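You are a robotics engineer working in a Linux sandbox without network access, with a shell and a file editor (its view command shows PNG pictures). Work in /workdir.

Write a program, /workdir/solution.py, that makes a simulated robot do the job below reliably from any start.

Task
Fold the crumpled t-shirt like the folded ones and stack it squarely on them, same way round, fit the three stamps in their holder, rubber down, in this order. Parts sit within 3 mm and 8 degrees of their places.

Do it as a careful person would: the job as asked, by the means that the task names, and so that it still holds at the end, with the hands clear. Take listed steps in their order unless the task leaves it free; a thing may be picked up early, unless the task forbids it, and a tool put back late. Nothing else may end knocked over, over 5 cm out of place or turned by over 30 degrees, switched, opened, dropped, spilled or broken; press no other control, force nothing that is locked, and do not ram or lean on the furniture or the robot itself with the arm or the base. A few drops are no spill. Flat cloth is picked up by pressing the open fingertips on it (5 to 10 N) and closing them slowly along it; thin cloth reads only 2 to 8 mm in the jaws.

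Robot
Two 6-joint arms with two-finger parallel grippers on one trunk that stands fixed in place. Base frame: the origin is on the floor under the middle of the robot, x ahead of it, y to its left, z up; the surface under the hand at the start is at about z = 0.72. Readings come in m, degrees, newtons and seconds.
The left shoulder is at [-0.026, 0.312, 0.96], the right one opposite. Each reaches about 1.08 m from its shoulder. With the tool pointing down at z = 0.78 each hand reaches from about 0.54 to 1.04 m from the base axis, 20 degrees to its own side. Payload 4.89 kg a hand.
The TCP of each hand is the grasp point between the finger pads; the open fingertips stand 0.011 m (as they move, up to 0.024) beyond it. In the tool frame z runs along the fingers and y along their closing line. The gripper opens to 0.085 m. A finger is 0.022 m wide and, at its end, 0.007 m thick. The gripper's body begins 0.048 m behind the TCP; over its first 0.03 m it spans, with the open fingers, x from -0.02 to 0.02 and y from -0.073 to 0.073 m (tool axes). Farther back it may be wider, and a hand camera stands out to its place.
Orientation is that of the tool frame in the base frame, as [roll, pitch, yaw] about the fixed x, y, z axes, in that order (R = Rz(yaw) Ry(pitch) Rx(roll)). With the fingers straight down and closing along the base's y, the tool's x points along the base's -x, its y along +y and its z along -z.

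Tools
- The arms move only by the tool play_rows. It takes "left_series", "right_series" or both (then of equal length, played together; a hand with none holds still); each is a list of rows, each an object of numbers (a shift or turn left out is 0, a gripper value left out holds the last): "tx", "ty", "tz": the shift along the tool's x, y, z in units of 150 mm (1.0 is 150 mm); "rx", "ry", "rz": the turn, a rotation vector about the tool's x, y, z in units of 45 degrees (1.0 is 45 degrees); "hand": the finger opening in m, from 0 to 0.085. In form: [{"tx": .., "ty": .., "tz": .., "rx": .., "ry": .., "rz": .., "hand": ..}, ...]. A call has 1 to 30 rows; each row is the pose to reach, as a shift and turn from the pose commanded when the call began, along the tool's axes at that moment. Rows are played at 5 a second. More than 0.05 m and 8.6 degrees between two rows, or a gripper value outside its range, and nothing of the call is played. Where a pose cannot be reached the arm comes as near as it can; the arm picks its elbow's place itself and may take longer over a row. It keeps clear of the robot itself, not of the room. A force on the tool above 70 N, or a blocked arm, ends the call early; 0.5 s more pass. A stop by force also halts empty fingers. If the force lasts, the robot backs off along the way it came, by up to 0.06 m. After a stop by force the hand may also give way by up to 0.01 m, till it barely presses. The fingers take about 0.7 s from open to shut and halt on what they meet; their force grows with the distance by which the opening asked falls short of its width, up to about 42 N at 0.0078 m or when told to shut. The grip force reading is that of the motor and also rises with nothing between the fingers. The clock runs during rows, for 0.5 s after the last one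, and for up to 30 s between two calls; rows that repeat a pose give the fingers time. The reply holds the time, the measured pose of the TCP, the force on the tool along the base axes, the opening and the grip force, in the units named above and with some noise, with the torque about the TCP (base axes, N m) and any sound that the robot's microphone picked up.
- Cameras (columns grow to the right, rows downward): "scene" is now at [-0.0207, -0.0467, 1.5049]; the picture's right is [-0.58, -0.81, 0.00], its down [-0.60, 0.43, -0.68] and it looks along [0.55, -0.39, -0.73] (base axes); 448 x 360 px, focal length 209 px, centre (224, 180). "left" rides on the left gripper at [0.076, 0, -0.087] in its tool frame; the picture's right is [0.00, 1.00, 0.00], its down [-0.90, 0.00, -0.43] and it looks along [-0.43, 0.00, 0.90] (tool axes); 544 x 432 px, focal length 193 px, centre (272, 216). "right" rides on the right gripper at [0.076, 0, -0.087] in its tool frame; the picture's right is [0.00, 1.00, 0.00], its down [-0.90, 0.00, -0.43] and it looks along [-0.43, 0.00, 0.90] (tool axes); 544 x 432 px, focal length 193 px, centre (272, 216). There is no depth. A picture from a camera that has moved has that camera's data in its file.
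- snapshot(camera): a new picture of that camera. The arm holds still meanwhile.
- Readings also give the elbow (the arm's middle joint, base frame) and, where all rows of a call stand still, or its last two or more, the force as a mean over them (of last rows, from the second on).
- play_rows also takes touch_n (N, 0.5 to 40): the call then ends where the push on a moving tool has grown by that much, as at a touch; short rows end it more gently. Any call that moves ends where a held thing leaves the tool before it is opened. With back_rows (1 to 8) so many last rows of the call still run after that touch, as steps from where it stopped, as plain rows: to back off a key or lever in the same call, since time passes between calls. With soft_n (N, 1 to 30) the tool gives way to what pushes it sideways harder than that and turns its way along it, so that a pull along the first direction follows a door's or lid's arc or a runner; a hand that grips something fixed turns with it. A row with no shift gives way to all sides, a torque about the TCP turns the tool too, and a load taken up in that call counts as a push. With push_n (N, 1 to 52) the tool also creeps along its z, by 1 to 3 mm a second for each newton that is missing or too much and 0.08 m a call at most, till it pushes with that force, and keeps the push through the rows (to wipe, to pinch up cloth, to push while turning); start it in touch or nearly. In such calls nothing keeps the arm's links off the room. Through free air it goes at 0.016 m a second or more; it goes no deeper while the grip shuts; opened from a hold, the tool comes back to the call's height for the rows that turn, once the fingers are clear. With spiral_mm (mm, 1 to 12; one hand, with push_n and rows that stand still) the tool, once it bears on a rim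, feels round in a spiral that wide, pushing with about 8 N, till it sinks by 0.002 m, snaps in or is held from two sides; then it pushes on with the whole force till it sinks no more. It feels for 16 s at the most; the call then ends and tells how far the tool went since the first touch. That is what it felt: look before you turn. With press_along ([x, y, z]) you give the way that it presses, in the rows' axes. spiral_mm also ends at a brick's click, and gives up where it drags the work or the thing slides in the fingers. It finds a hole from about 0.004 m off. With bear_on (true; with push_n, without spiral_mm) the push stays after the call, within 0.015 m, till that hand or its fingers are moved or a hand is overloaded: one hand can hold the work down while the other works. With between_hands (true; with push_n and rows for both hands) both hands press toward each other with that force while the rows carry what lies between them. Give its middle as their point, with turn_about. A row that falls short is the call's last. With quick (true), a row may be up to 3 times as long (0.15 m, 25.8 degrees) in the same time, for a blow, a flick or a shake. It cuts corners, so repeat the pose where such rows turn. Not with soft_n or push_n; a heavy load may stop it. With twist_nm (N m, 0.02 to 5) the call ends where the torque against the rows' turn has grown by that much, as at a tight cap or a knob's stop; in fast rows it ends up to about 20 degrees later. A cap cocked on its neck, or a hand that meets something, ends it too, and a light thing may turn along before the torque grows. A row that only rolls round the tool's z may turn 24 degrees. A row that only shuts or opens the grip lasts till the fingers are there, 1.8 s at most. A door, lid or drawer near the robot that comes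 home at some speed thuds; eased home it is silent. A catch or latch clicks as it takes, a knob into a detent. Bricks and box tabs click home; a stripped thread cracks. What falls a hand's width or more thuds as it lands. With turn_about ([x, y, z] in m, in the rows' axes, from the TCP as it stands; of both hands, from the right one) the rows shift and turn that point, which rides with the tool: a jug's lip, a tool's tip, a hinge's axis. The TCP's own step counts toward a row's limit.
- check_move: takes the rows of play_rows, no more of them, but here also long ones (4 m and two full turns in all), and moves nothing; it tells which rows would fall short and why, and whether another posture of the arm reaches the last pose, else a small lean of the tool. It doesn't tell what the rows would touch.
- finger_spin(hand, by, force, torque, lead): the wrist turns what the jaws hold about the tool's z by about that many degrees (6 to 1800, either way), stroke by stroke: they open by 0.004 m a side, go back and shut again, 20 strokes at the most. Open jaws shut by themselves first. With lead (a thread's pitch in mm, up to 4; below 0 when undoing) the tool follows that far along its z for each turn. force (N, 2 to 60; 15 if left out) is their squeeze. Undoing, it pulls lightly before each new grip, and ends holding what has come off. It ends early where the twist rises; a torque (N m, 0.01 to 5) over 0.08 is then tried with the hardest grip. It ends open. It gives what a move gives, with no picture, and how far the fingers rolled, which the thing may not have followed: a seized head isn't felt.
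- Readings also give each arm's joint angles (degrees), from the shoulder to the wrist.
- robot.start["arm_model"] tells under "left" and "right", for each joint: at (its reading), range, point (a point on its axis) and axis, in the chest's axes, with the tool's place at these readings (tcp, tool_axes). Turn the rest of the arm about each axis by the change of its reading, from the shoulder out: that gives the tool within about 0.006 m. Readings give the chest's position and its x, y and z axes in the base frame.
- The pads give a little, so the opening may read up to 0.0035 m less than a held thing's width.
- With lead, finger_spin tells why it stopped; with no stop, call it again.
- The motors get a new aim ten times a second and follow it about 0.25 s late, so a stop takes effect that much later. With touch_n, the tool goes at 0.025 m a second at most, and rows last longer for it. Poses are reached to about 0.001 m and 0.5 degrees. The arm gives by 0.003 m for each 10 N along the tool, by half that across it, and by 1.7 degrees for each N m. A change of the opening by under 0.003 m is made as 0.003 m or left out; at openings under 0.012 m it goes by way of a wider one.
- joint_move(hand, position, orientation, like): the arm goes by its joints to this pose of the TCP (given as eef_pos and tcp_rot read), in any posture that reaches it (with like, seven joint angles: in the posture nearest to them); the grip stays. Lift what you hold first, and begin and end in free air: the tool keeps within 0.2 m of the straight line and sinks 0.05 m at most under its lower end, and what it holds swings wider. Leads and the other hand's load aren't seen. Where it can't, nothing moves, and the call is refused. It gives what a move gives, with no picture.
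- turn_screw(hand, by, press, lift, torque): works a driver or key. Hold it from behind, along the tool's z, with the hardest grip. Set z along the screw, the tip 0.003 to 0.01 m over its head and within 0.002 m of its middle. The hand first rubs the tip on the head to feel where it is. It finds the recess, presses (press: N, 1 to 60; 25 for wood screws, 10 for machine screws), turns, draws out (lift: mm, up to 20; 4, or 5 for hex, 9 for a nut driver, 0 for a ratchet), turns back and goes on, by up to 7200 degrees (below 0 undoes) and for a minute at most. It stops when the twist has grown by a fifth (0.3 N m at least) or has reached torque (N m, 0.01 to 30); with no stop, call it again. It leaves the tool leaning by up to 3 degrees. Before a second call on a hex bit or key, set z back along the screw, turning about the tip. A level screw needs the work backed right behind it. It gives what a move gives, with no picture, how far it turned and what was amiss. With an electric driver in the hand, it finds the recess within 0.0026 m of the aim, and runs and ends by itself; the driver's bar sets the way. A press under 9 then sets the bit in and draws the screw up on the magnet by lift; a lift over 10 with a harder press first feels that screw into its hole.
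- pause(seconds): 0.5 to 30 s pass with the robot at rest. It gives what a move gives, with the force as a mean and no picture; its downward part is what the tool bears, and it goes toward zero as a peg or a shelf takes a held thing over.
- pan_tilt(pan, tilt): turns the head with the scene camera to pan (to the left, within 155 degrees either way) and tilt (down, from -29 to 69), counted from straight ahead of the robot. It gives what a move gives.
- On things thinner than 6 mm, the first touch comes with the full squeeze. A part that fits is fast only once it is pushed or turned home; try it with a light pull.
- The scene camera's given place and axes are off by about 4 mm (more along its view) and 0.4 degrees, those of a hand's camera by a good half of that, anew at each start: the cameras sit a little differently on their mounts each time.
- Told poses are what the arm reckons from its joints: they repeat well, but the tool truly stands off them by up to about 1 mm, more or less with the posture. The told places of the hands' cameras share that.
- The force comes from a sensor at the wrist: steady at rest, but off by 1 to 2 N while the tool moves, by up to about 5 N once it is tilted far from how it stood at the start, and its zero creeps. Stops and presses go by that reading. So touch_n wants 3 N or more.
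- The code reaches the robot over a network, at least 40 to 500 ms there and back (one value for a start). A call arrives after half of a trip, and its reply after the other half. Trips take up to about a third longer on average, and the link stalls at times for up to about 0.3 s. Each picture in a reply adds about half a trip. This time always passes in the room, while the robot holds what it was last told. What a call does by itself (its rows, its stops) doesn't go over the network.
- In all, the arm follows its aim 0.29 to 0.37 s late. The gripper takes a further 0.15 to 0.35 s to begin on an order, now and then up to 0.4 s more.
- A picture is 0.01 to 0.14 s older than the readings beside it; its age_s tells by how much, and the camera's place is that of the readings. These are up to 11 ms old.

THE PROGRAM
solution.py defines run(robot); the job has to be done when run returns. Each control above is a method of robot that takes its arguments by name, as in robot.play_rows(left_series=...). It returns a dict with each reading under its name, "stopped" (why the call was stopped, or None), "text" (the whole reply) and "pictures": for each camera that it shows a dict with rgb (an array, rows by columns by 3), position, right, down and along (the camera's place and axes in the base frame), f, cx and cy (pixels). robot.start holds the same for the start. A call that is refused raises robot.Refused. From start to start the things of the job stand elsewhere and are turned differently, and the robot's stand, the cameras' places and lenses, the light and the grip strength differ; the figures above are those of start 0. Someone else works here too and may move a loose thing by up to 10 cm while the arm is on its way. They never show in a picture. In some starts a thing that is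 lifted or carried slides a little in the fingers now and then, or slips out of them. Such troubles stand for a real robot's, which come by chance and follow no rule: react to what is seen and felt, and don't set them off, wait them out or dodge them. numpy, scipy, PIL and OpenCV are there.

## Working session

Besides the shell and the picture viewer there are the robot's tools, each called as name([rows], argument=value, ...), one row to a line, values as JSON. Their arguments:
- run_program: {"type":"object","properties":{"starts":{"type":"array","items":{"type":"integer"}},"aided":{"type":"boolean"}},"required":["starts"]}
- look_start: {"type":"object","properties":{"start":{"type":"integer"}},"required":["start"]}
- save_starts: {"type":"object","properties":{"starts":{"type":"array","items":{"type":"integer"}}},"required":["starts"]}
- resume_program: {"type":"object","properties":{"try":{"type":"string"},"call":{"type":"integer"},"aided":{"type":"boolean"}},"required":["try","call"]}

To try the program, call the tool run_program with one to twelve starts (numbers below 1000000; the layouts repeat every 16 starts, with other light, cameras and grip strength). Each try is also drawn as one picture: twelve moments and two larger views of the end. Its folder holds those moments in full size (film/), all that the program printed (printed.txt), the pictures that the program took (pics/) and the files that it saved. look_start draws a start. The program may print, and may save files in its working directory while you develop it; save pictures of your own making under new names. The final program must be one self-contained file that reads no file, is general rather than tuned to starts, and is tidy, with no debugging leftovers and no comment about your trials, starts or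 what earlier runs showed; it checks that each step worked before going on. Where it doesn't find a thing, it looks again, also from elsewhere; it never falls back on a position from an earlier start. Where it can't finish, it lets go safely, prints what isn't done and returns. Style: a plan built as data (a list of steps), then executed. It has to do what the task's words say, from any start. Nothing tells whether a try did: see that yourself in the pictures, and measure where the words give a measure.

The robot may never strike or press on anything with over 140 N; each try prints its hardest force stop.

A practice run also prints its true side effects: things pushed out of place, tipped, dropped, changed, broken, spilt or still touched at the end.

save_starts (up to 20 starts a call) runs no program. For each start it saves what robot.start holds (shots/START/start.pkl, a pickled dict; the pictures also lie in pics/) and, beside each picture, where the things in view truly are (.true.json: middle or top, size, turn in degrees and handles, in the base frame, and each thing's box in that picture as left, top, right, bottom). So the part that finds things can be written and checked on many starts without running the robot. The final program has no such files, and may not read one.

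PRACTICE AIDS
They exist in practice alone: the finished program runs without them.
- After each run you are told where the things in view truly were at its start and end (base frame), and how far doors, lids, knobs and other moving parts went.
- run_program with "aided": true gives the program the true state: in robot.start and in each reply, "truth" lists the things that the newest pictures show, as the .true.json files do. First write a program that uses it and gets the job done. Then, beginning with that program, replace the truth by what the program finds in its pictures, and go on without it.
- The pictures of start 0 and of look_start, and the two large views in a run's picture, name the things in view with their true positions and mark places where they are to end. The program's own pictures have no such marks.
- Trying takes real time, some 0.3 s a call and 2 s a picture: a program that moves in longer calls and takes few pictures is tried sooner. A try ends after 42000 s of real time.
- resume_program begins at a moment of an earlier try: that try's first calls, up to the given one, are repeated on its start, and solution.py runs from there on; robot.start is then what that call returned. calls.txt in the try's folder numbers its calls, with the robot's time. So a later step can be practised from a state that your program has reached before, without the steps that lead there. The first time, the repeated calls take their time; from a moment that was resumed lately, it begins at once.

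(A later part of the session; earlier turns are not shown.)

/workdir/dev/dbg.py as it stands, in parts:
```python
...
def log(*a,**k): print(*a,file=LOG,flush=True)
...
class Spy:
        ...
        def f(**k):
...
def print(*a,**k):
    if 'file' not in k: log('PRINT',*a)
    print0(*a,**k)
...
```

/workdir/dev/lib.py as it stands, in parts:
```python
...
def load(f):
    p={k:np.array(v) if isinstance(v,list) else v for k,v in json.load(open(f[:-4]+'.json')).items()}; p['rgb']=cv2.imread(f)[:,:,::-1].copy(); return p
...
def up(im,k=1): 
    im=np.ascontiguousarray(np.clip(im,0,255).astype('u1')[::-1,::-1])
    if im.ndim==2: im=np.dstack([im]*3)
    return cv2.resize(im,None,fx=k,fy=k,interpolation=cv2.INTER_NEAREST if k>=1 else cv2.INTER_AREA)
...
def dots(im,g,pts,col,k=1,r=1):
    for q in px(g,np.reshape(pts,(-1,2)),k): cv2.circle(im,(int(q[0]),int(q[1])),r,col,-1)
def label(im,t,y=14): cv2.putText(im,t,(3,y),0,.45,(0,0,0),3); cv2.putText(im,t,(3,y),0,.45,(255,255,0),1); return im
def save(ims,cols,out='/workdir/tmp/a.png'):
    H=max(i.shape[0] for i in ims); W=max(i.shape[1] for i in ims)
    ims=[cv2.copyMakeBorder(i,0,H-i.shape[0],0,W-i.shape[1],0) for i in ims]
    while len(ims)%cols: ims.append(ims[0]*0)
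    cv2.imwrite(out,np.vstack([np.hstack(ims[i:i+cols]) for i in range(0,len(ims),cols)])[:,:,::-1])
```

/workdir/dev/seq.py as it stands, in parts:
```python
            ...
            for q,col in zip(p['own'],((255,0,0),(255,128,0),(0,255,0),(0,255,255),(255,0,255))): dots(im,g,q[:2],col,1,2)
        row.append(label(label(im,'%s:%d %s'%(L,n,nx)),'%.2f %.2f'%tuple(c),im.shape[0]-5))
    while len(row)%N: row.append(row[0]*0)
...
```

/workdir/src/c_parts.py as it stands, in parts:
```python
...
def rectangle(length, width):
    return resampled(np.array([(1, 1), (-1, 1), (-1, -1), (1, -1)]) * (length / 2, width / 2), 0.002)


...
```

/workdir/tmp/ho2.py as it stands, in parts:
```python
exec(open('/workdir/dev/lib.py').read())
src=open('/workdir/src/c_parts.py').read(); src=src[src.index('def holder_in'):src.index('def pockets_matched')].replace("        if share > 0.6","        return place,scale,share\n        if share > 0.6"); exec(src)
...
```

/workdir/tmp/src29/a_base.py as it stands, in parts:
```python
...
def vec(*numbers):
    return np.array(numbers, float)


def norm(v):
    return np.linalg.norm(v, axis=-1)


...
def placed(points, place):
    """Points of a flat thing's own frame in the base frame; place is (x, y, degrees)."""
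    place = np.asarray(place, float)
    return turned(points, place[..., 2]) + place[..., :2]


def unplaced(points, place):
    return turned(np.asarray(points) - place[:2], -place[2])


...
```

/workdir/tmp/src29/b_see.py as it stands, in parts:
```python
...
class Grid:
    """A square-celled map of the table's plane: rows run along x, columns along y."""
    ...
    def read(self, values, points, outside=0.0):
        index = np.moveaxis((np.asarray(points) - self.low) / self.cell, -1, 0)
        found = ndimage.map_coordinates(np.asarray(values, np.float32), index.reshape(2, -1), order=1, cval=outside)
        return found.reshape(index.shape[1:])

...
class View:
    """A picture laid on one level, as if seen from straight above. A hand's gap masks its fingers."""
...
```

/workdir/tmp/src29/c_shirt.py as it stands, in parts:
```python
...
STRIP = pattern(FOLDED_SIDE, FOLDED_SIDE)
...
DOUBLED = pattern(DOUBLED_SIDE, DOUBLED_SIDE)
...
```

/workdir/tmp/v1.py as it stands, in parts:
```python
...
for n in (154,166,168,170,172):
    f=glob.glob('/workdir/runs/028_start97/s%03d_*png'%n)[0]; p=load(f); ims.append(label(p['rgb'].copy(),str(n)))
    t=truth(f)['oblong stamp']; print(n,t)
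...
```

View /workdir/tmp/a.png

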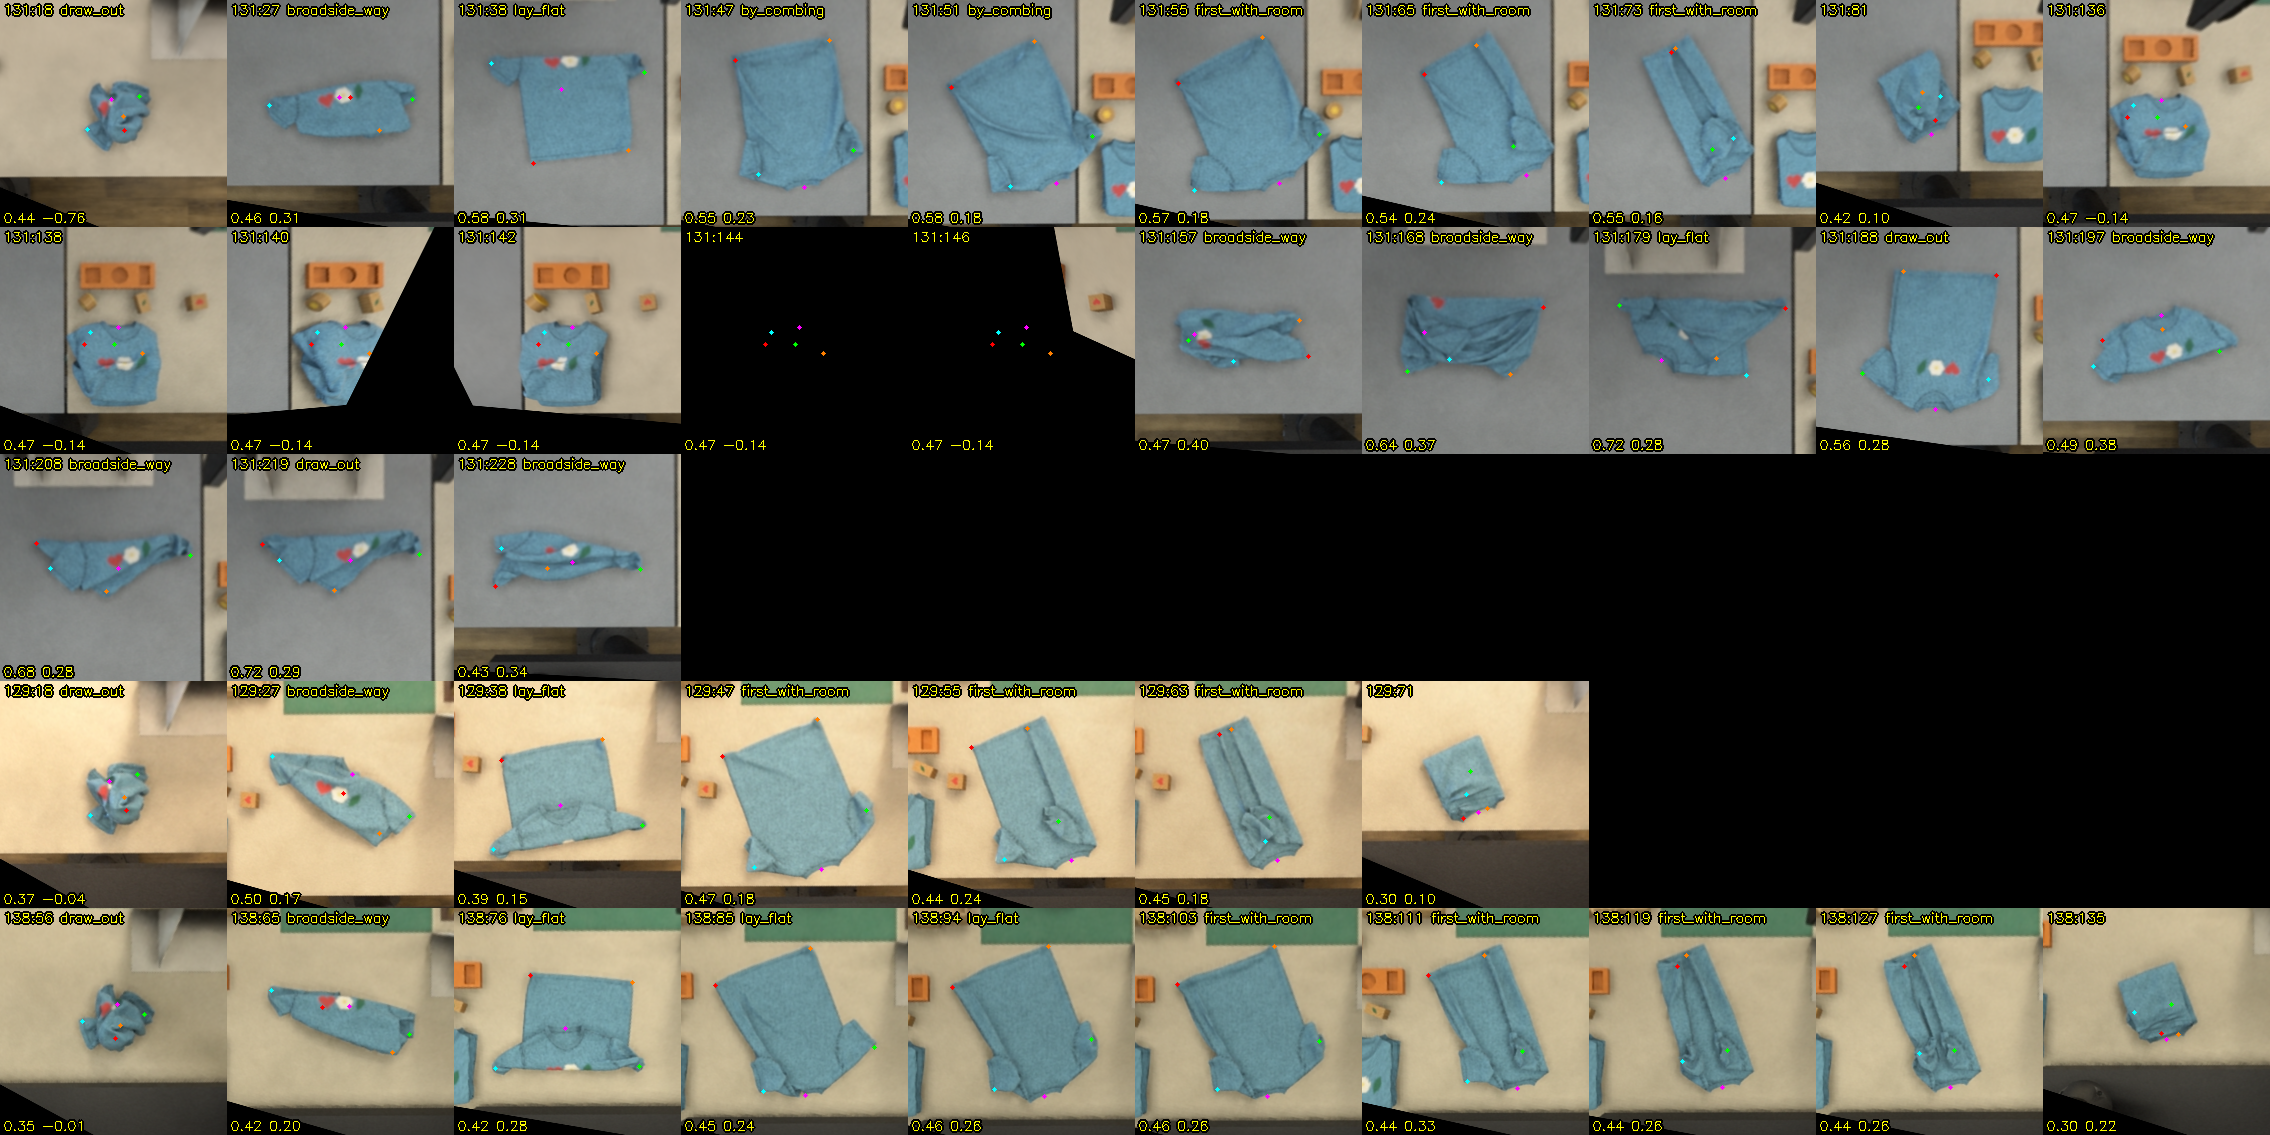

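```bash
cd /workdir; sed -n '/^47 snap/,/^81 snap/p' runs/030_start131/log.txt | cut -c1-260; echo; sed -n '/^179 snap/,/^190 /p' runs/030_start131/log.txt | grep '#' | cut -c1-260
```

```text
47 snap left find_shirt-look 0.88 0.749
  # back_of find ['BODY'] 1.00 [   0.334    0.201 -170.76 ] area 0.95 print False cpu 1.4
  # spread_shirt folding_margins 0.011 cpu 1.0
  # back_of find ['BODY'] 1.00 [   0.334    0.201 -170.76 ] area 0.95 print False cpu 1.6
  # back_of find ['BODY'] 1.00 [   0.334    0.201 -170.76 ] area 0.95 print False cpu 1.6
  # by_combing best_way 0.106 lnear@0.0:123,lself@0.0:151 {'left': ([0.42, 0.14, 0.75, 22.87], [0.49, -0.02, 0.75, 22.87, 5.83, -13.82])} cpu 0.0
48 by_combing left=7 right=7 real 17 t 154.4  l [0.4225, 0.1361, 0.7913] F[1.2, -0.2, 1.3] g0.0/32.8 r [0.0192, -0.7695, 1.2004] F[0.4, 0.2, 0.4] g0.0293/0.1
49 by_combing left=10 real 36 t 157.3  l [0.49, -0.0214, 0.7893] F[0.8, 0.0, 0.5] g0.0/33.3
50 look left=7 right=7 real 6 t 159.7  l [0.5497, 0.2353, 1.2587] F[-0.2, -0.3, 0.1] g0.0851/0.1 r [0.0206, -0.7705, 1.1993] F[0.4, -0.1, 0.1] g0.0293/0.0
51 snap left find_shirt-look 0.86 0.749
  # back_of find ['BODY'] 1.00 [   0.365    0.069 -151.918] area 0.90 print False cpu 1.8
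  # spread_shirt folding_margins -0.026 cpu 1.2
  # back_of find ['BODY'] 1.00 [   0.365    0.069 -151.918] area 0.90 print False cpu 1.7
  # back_of find ['BODY'] 1.00 [   0.365    0.069 -151.918] area 0.90 print False cpu 1.8
  # by_combing best_way 0.089 rself@0.0:103,apart@0.0:211 {'right': ([0.47, 0.04, 0.75, 41.71], [0.58, -0.09, 0.75, 41.71, 9.98, -11.2])} cpu 0.1
  # by_combing best_way 0.051 lnear@1.0:51,lself@1.0:98 {'left': ([0.4, 0.18, 0.75, 14.45], [0.35, 0.34, 0.75, 14.45, -3.74, 14.53])} cpu 0.1
52 by_combing left=7 right=7 real 20 t 169.0  l [0.3968, 0.1792, 0.7899] F[-1.4, -1.0, 1.0] g0.0/36.3 r [0.0195, -0.7698, 1.2004] F[-0.2, 0.2, 0.5] g0.0293/0.1
53 by_combing left=10 real 37 t 171.9  l [0.3544, 0.3406, 0.7887] F[-0.4, -1.0, 0.2] g0.0/36.4
54 look left=7 right=7 real 7 t 174.2  l [0.561, 0.1735, 1.258] F[-0.4, 0.0, 0.9] g0.0847/0.0 r [0.0198, -0.7701, 1.2002] F[-0.1, 0.0, 0.4] g0.0293/0.1
55 snap left find_shirt-look 0.94 0.748
  # back_of find ['BODY'] 1.00 [   0.356    0.086 -154.69 ] area 0.98 print False cpu 0.9
  # spread_shirt folding_margins -0.011 cpu 0.7
  # back_of find ['BODY'] 1.00 [   0.356    0.086 -154.69 ] area 0.98 print False cpu 0.9
  # back_of find ['BODY'] 1.00 [   0.356    0.086 -154.69 ] area 0.98 print False cpu 0.9
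  # by_combing best_way 0.083 rself@0.0:96,apart@0.0:208 {'right': ([0.46, 0.05, 0.75, 38.94], [0.57, -0.08, 0.75, 38.94, 9.43, -11.67])} cpu 0.0
  # by_edge find ['HEM'] 0.99 [   0.364    0.075 -152.777] area 0.98 print False cpu 0.4
  # lay_flat best_way -0.025 rfar@0.0:9,lself@2.0:31 {'right': ([0.77, 0.14, 0.75, 117.22], [0.73, 0.03, 0.75, 71.13, -9.46, 19.23]), 'left': ([0.66, 0.37, 0.75, -62.78], [0.81, 0.27, 0.75, -108.87, -9.46, 3.23])} cpu 1.0
  # shirt_as find ['BODY'] 1.00 [   0.356    0.086 -154.69 ] area 0.98 print False cpu 0.2
  # shirt_as find [] 0.88 [   0.365    0.069 -152.051] area 0.98 print False cpu 0.2
  # shirt_as find ['HALF_OPEN'] 0.68 [   0.413   -0.002 -148.036] area 0.98 print False cpu 0.2
  # first_with_room best_way 0.067 rself@4.0:67,apart@4.0:84 {'right': ([0.54, -0.01, 0.75, 25.17], [0.47, 0.13, 0.76, 25.17, 12.76, -27.15]), 'left': ([0.77, 0.15, 0.75, 25.17], [0.73, 0.23, 0.76, 25.17, 12.76, -27.15])} cpu 0.1
56 pinch left=14 right=14 real 16 t 184.0  l [0.7822, 0.1256, 0.7969] F[-0.6, -0.5, 0.8] g0.0401/0.0 r [0.5468, -0.0287, 0.7975] F[0.6, 0.6, 0.9] g0.0401/0.0
57 pinch left=4 right=4 real 23 t 186.6  l [0.7827, 0.1286, 0.7476] F[-0.6, -0.8, 0.6] g0.0401/0.1 r [0.5484, -0.029, 0.7598] F[3.8, -8.2, 30.4] g0.0456/9.8
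58 snap right pinch-check_cloth_unmoved 0.94 0.748
59 pinch left=8 right=8 push_=6 real 43 t 189.4  l [0.7749, 0.146, 0.7461] F[0.8, -2.0, 6.9] g0.0025/44.5 r [0.5353, -0.0093, 0.7606] F[0.6, 0.2, 0.5] g0.0/36.3
60 pinch right=4 real 42 t 191.7  r [0.542, -0.0191, 0.7536] F[-1.7, 1.0, 15.0] g0.0401/0.7
61 pinch right=8 push_=6 real 58 t 194.2  r [0.5325, -0.0019, 0.7506] F[1.1, -0.7, 2.9] g0.0032/44.9
62 fold_over left=7 right=7 real 71 t 197.4  l [0.7317, 0.2344, 0.7593] F[1.7, -0.7, 0.8] g0.0025/44.9 r [0.4691, 0.132, 0.7583] F[-1.0, -0.8, -0.7] g0.0032/44.9
63 release left=5 right=5 real 37 t 199.9  l [0.7237, 0.2528, 0.8435] F[2.3, 0.2, 0.1] g0.0283/0.0 r [0.4611, 0.1502, 0.8431] F[-0.9, -0.7, -1.1] g0.0293/0.0
64 look left=16 right=16 real 10 t 204.1  l [0.5451, 0.1875, 1.2577] F[-0.5, -0.4, 0.6] g0.0847/0.0 r [0.0169, -0.7685, 1.2003] F[0.5, 0.2, 0.4] g0.0293/0.1
65 snap left find_shirt-look 0.77 0.754
  # shirt_as find ['BODY'] 0.78 [   0.321    0.187 -168.96 ] area 0.81 print False cpu 0.4
  # shirt_as find [] 0.99 [   0.361    0.084 -148.977] area 0.81 print False cpu 0.5
  # shirt_as find ['HALF_OPEN'] 1.00 [   0.364    0.077 -153.554] area 0.81 print False cpu 0.5
  # shirt_as find ['HALF_OPEN'] 1.00 [   0.364    0.077 -153.527] area 0.81 print False cpu 0.5
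  # shirt_as find [] 0.84 [   0.366    0.075 -153.291] area 0.81 print False cpu 0.6
  # shirt_as find ['STRIP'] 0.65 [   0.362    0.081 -155.46 ] area 0.81 print False cpu 0.5
  # first_with_room best_way 0.026 rself@0.0:33,apart@0.0:56 {'right': ([0.37, 0.33, 0.75, 25.76], [0.49, 0.08, 0.76, 25.76, -13.04, 27.02]), 'left': ([0.67, 0.38, 0.75, 25.76], [0.72, 0.26, 0.76, 25.76, -13.04, 27.02])} cpu 0.3
66 pinch left=19 right=19 real 20 t 212.6  l [0.6596, 0.3965, 0.7967] F[-0.7, -1.1, 1.0] g0.0401/0.0 r [0.3643, 0.3455, 0.7958] F[-0.1, 0.2, 0.8] g0.0401/0.1
67 pinch left=4 right=4 real 13 t 214.2  l [0.6599, 0.3944, 0.7474] F[0.5, 0.2, 0.9] g0.0401/0.1 r [0.3649, 0.3463, 0.7467] F[0.0, 0.4, 0.5] g0.0401/0.1
68 snap right pinch-check_cloth_unmoved 0.77 0.754
69 pinch left=8 right=8 push_=6 real 51 t 217.1  l [0.6693, 0.3764, 0.7463] F[-0.7, 1.0, 4.7] g0.0025/44.6 r [0.374, 0.3296, 0.7468] F[-0.9, 1.4, 6.0] g0.0025/44.9
70 fold_over left=11 right=11 real 100 t 221.1  l [0.7234, 0.2636, 0.7579] F[-2.7, -0.5, 0.8] g0.0025/45.1 r [0.4927, 0.0791, 0.7575] F[0.8, 1.2, 1.3] g0.0025/44.4
71 release left=5 right=5 real 50 t 223.8  l [0.7321, 0.2455, 0.8429] F[-2.7, -0.2, 0.3] g0.0283/0.0 r [0.5023, 0.0615, 0.8427] F[0.9, 0.8, 0.7] g0.0283/0.1
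72 look left=15 right=15 real 12 t 227.7  l [0.5321, 0.2108, 1.2575] F[0.3, 0.4, 1.1] g0.0847/0.0 r [0.0195, -0.7693, 1.1997] F[0.6, 0.1, 0.0] g0.0283/0.2
73 snap left find_shirt-look 0.52 0.756
  # shirt_as find ['HALF_OPEN'] 0.79 [   0.352    0.095 -166.499] area 0.54 print False cpu 0.3
  # shirt_as find [] 0.87 [   0.366    0.076 -154.707] area 0.54 print False cpu 0.4
  # shirt_as find ['STRIP'] 0.95 [   0.361    0.085 -155.886] area 0.54 print False cpu 0.3
  # packet_on_table find ['DOUBLED'] 0.75 [   0.569    0.177 -152.791] area 0.54 print False cpu 0.2
  # shirt_as find ['STRIP'] 0.95 [   0.362    0.084 -155.502] area 0.54 print False cpu 0.3
  # first_with_room best_way -0.046 rfar@0.0:-2,apart@0.0:5 {'right': ([0.75, 0.19, 0.75, -63.46], [0.43, 0.02, 0.76, -61.24, 10.61, 28.33]), 'left': ([0.68, 0.31, 0.75, -63.46], [0.37, 0.16, 0.76, -63.03, 16.08, 1.39])} cpu 0.1
  # first_with_room best_way -0.028 rfar@0.0:7,lnear@4.0:66 {'right': ([0.75, 0.18, 0.75, 116.54], [0.45, 0.01, 0.76, 118.98, 10.59, 28.35]), 'left': ([0.68, 0.32, 0.75, -63.46], [0.37, 0.17, 0.76, -63.14, 16.08, 1.37])} cpu 0.8
  # first_with_room best_way -0.046 rfar@0.0:-2,apart@0.0:5 {'right': ([0.75, 0.19, 0.75, -63.46], [0.43, 0.03, 0.76, -61.24, 17.31, 14.91]), 'left': ([0.68, 0.31, 0.75, -63.46], [0.37, 0.16, 0.76, -63.03, 18.94, -8.83])} cpu 0.2
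  # first_with_room best_way -0.046 rfar@0.0:-2,apart@0.0:5 {'right': ([0.75, 0.19, 0.75, -63.46], [0.44, 0.02, 0.76, -61.24, 3.9, 41.75]), 'left': ([0.68, 0.31, 0.75, -63.46], [0.37, 0.15, 0.76, -63.03, 9.37, 14.8])} cpu 0.2
  # first_with_room best_way 0.111 lself@4.0:111,ltall@0.0:143 {'left': ([0.71, 0.25, 0.75, -63.46], [0.4, 0.09, 0.76, -62.12, 13.34, 6.86])} cpu 0.0
74 pinch left=7 right=7 real 13 t 233.3  l [0.7372, 0.2629, 0.797] F[-0.4, -0.5, 1.3] g0.05/0.0 r [0.0197, -0.7706, 1.1995] F[0.2, -0.2, 0.3] g0.0283/0.1
75 pinch left=4 real 18 t 235.0  l [0.7364, 0.2634, 0.746] F[0.2, 0.2, 0.9] g0.05/0.1
76 snap left pinch-check_cloth_unmoved 0.52 0.756
77 pinch left=8 push_=6 real 76 t 238.6  l [0.7145, 0.2521, 0.7476] F[0.9, 1.0, 5.8] g0.0036/44.9
78 fold_over left=13 real 83 t 242.0  l [0.4046, 0.092, 0.7625] F[0.4, 0.3, 2.5] g0.0036/44.8
79 release left=8 real 47 t 245.2  l [0.3495, 0.0658, 0.851] F[0.2, -0.4, 1.5] g0.0296/0.0
80 look left=6 right=6 real 4 t 247.4  l [0.4628, 0.126, 1.2582] F[-0.7, -1.1, 0.3] g0.0851/0.1 r [0.0199, -0.7706, 1.1994] F[0.2, -0.3, 0.2] g0.0283/0.0
81 snap left find_shirt-look 0.28 0.77

  # by_edge find ['HEM'] 0.71 [ 1.047  0.3   -0.017] area 0.58 print False cpu 0.7
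  # by_edge find ['SHOULDERS'] 1.00 [  0.655   0.415 145.435] area 0.58 print False cpu 0.5
  # lay_flat best_way 0.008 rfar@0.0:8,lfar@1.0:26 {'right': ([0.65, 0.28, 0.75, 78.41], [0.39, 0.15, 0.75, 112.42, 10.0, -0.1]), 'left': ([0.77, 0.47, 0.75, 32.46], [0.4, 0.37, 0.75, 66.48, 5.04, 0.57])} cpu 0.8
  # by_edge find ['HEM'] 1.00 [  0.343   0.256 176.707] area 0.95 print True cpu 0.8
  # lay_flat best_way -0.068 apart@5.5:-68,rfar@6.0:17 {'right': ([0.73, 0.1, 0.75, 86.71], [0.7, 0.37, 0.75, -89.63, -1.2, 50.54]), 'left': ([0.74, 0.36, 0.75, 86.71], [0.7, 0.14, 0.75, -89.63, -10.0, -0.06])} cpu 0.7
  # lay_flat best_way -0.089 apart@5.5:-86,rfar@1.5:21 {'right': ([0.73, 0.11, 0.75, 87.33], [0.69, 0.33, 0.75, -87.99, -3.2, 45.43]), 'left': ([0.74, 0.31, 0.75, 87.33], [0.7, 0.14, 0.75, -87.99, -9.99, -0.35])} cpu 0.6
  # by_tip find ['CUFF'] 0.98 [  0.36    0.238 -69.267] area 0.95 print True cpu 0.3
  # draw_out best_way 0.034 lroll@1.0:34,lself@4.0:98 {'left': ([0.53, 0.39, 0.75, 159.11], [0.47, 0.14, 0.76, 0.0, -0.0, 20.0])} cpu 0.5
```

```bash
cd /workdir; N=3 K=.0013 A=47 B=81 python dev/seq.py 30 131 && echo built
```

```text
built
```

View /workdir/tmp/a.png

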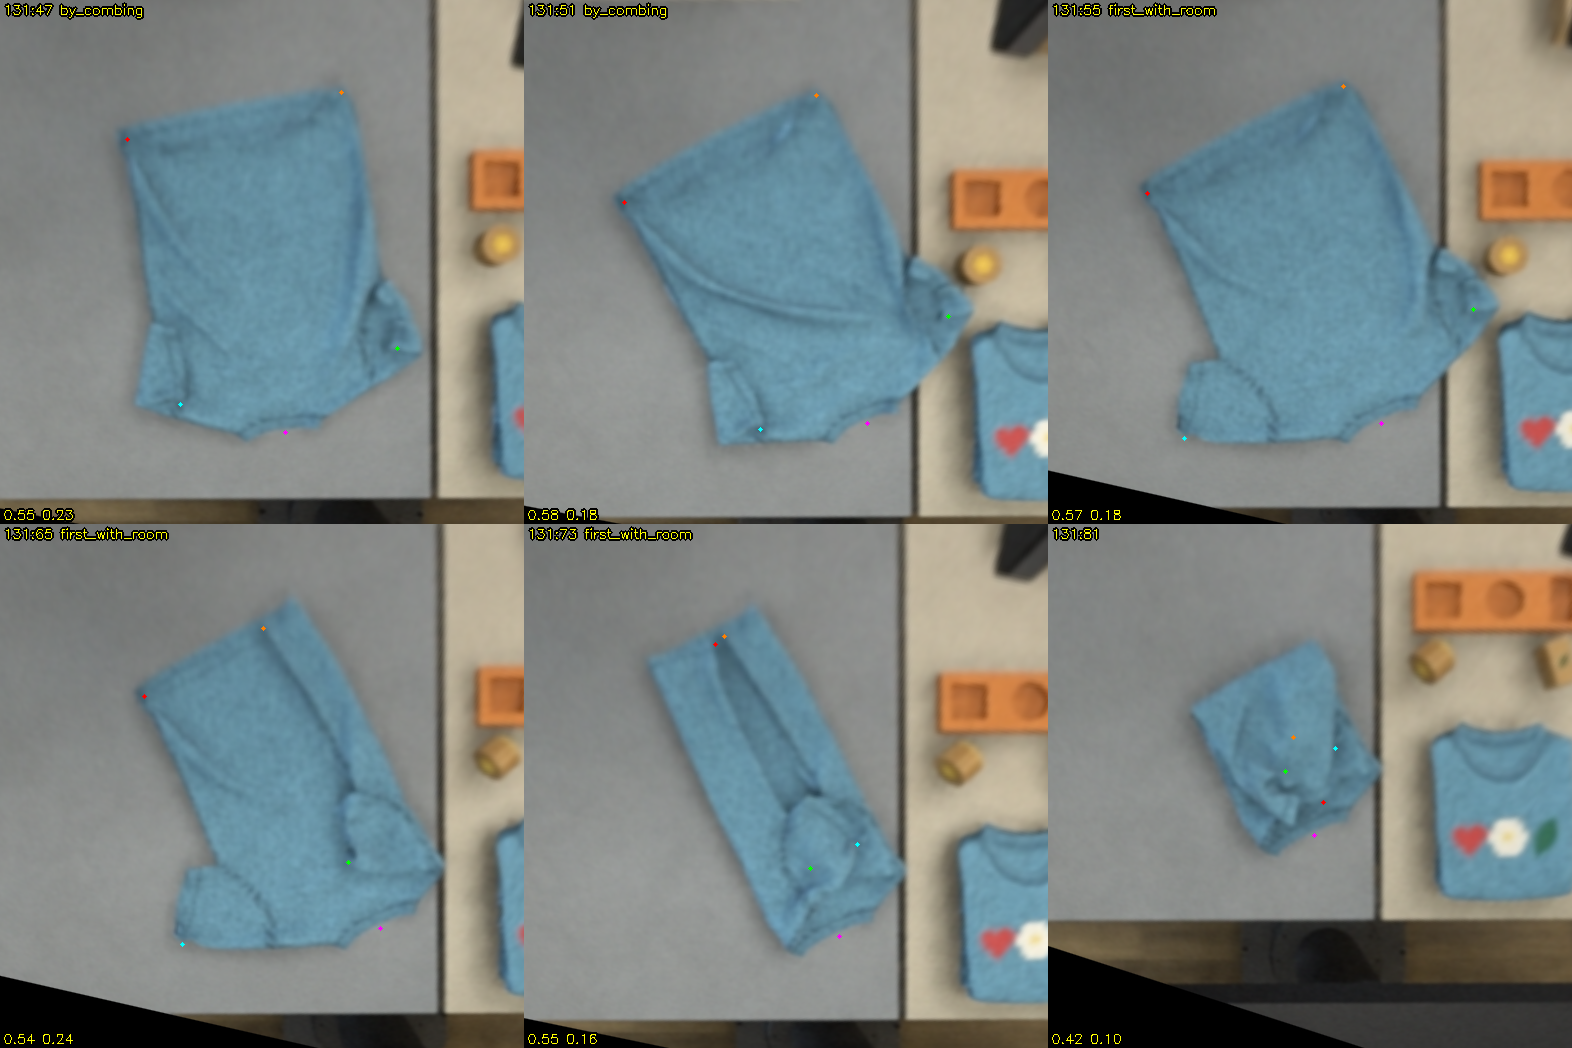

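```bash
cd /workdir; cat dev/lib.py; cat > dev/combs.py <<'E'
# before/after of every combing
exec(open('/workdir/dev/lib.py').read())
import re
ims=[]
for d in sorted(glob.glob('/workdir/runs/0[23]*_start*')):
    if not os.path.exists(d+'/log.txt'): continue
    lg=open(d+'/log.txt').read().split('\n'); snaps=[(k,int(l.split()[0])) for k,l in enumerate(lg) if re.match(r'\d+ snap \w+ find_shirt',l)]
    ks=[k for k,l in enumerate(lg) if re.match(r'\d+ by_combing',l) and 'left=' in l and 'right=' in l]
    for k in ks:
        a=[n for j,n in snaps if j<k][-1]; b=[n for j,n in snaps if j>k][:1]
        if not b: continue
        fs=[glob.glob(d+'/s%03d_*png'%n) for n in (a,b[0])]
        if not all(fs): continue
        P=[load(f[0]) for f in fs]
        if 'own' not in P[0]: continue
        c=P[0]['own'][:,:2].mean(0); g=Grid(c-.32,c+.32,.0028)
        st=vec(*eval(re.findall(r'[lr] (\[.*?\]) F\[.*?\] g0.0/',lg[k])[0]))[:2] if re.findall(r'[lr] (\[.*?\]) F\[.*?\] g0.0/',lg[k]) else c
        for p,n in zip(P,(a,b[0])):
            im=up(View(p,g,.728).rgb)
            for q,col in zip(p['own'],((255,0,0),(255,128,0),(0,255,0),(0,255,255),(255,0,255))): dots(im,g,q[:2],col,1,2)
            dots(im,g,st,(255,255,255),1,3)
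            ims.append(label(im,'%s:%d %s'%(d.split('/')[-1].replace('_start','/'),n,'' if n==a else '%.0f'%(1000*norm(P[1]['own'][4,:2]-P[0]['own'][4,:2])))))
print(len(ims)//2); save(ims,8)
E
python dev/combs.py && echo built
```

```text
import glob,json,sys,pickle,os,time
for f in sorted(glob.glob('/workdir/src/*.py')): exec(compile(open(f).read(),f,'exec'))
np.set_printoptions(precision=4,suppress=True,linewidth=200)
def load(f):
    p={k:np.array(v) if isinstance(v,list) else v for k,v in json.load(open(f[:-4]+'.json')).items()}; p['rgb']=cv2.imread(f)[:,:,::-1].copy(); return p
def shot(run,s,pat): return sorted(glob.glob(f'/workdir/runs/{run:03d}_start{s}/s*{pat}*png'))
def truth(f): return json.load(open(os.path.dirname(f)+'/true'+os.path.basename(f)[1:4]+'.json'))
def up(im,k=1): 
    im=np.ascontiguousarray(np.clip(im,0,255).astype('u1')[::-1,::-1])
    if im.ndim==2: im=np.dstack([im]*3)
    return cv2.resize(im,None,fx=k,fy=k,interpolation=cv2.INTER_NEAREST if k>=1 else cv2.INTER_AREA)
def px(g,p,k=1):
    n=np.array(g.points.shape[:2]); i=(n-.5-(np.asarray(p)-g.low)/g.cell)*k
    return np.round(i[...,::-1]).astype(int)
def dots(im,g,pts,col,k=1,r=1):
    for q in px(g,np.reshape(pts,(-1,2)),k): cv2.circle(im,(int(q[0]),int(q[1])),r,col,-1)
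def label(im,t,y=14): cv2.putText(im,t,(3,y),0,.45,(0,0,0),3); cv2.putText(im,t,(3,y),0,.45,(255,255,0),1); return im
def save(ims,cols,out='/workdir/tmp/a.png'):
    H=max(i.shape[0] for i in ims); W=max(i.shape[1] for i in ims)
    ims=[cv2.copyMakeBorder(i,0,H-i.shape[0],0,W-i.shape[1],0) for i in ims]
    while len(ims)%cols: ims.append(ims[0]*0)
    cv2.imwrite(out,np.vstack([np.hstack(ims[i:i+cols]) for i in range(0,len(ims),cols)])[:,:,::-1])
25
built
```

View /workdir/tmp/a.png

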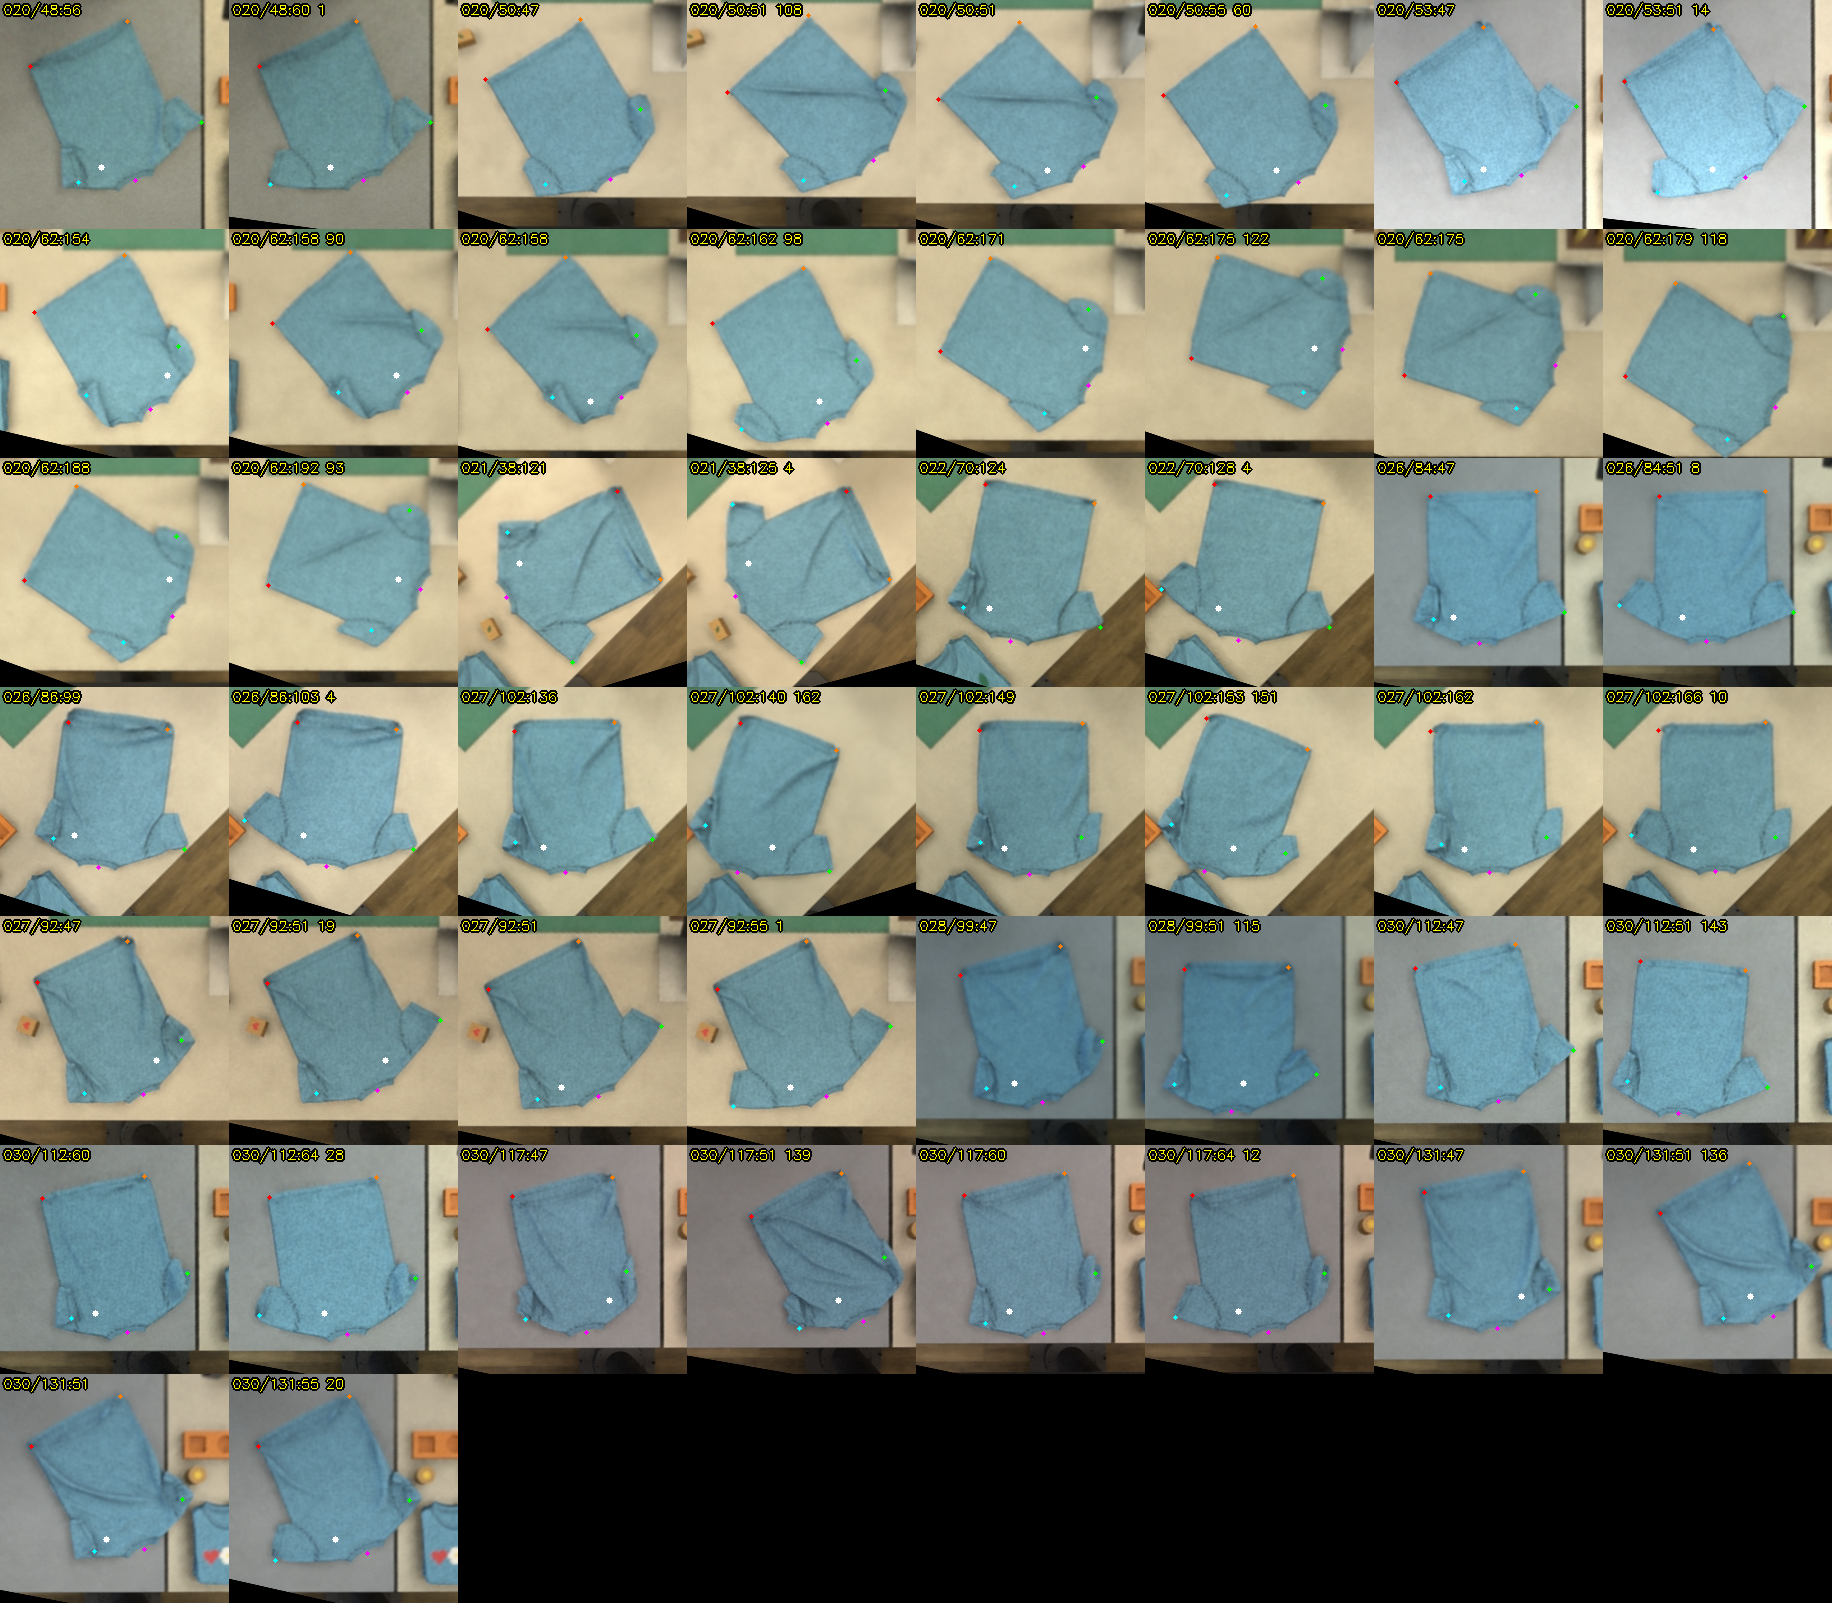

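```bash
cd /workdir; cat > dev/packs.py <<'E'
# strip, packet on the table and first view on the pile
exec(open('/workdir/dev/lib.py').read())
import re
class G2:
    def __init__(s,pl,x0,x1,h,c): g=Grid((x0,-h),(x1,h),c); s.own=g; s.points=placed(g.points,pl); s.cell=c
ims=[]
for d in [d for r in sys.argv[1:] for d in sorted(glob.glob('/workdir/runs/%03d_start*'%int(r)))]:
    fs=sorted(glob.glob(d+'/s*png')); lg=open(d+'/log.txt').read().split('\n')
    k=next(k for k,l in enumerate(lg) if 'stack_shirt stacking_way' in l)
    sn=[int(l.split()[0]) for l in lg[:k] if re.match(r'\d+ snap \w+ find_shirt',l)]
    st=[l for l in lg[:k] if "['STRIP']" in l][-1]; db=[l for l in lg[:k] if "['DOUBLED']" in l][-1]
    P=lambda l:vec(*map(float,re.findall(r'\[([-\d. ]+)\]',l)[0].split()))
    col=[]
    for n,l,x0 in ((sn[-2],st,-.46),(sn[-1],db,-.25)):
        p=load(glob.glob(d+'/s%03d_*png'%n)[0]); pl=P(l); g=G2(pl,x0,.04,.14,.0012); im=up(View(p,g,.728).rgb)
        dots(im,g.own,(STRIP if x0<-.3 else DOUBLED)[0],(255,0,0),1,0)
        for q,c in zip(p.get('own',[]),((255,0,0),(255,128,0),(0,255,0),(0,255,255),(255,0,255))): dots(im,g.own,unplaced(q[:2],pl),c,1,2)
        col.append(label(im,'%s:%d %s a%s'%(d.split('start')[1],n,l.split("'] ")[1][:4],l.split('area ')[1][:4])))
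    S=[l for l in lg if l.startswith('SEEN')]
    if S:
        l=S[0]; n=int(l.split()[1]); p=load(glob.glob(d+'/s%03d_*png'%n)[0]); pl=vec(*eval(re.search(r'\[.*?\]',l)[0])); g=G2(pl,-.25,.04,.14,.0012); im=up(View(p,g,.775).rgb)
        dots(im,g.own,rectangle(.229,.189)[0][::3]+(-.107,0),(255,0,0),1,0)
        for q,c in zip(p.get('own',[]),((255,0,0),(255,128,0),(0,255,0),(0,255,255),(255,0,255))): dots(im,g.own,unplaced(q[:2],pl),c,1,2)
        col.append(label(im,l.split('thick')[1][:4]))
    ims.append(np.vstack(col))
save(ims,6)
E
python dev/packs.py 28 30 && echo built
```

```text
built
```

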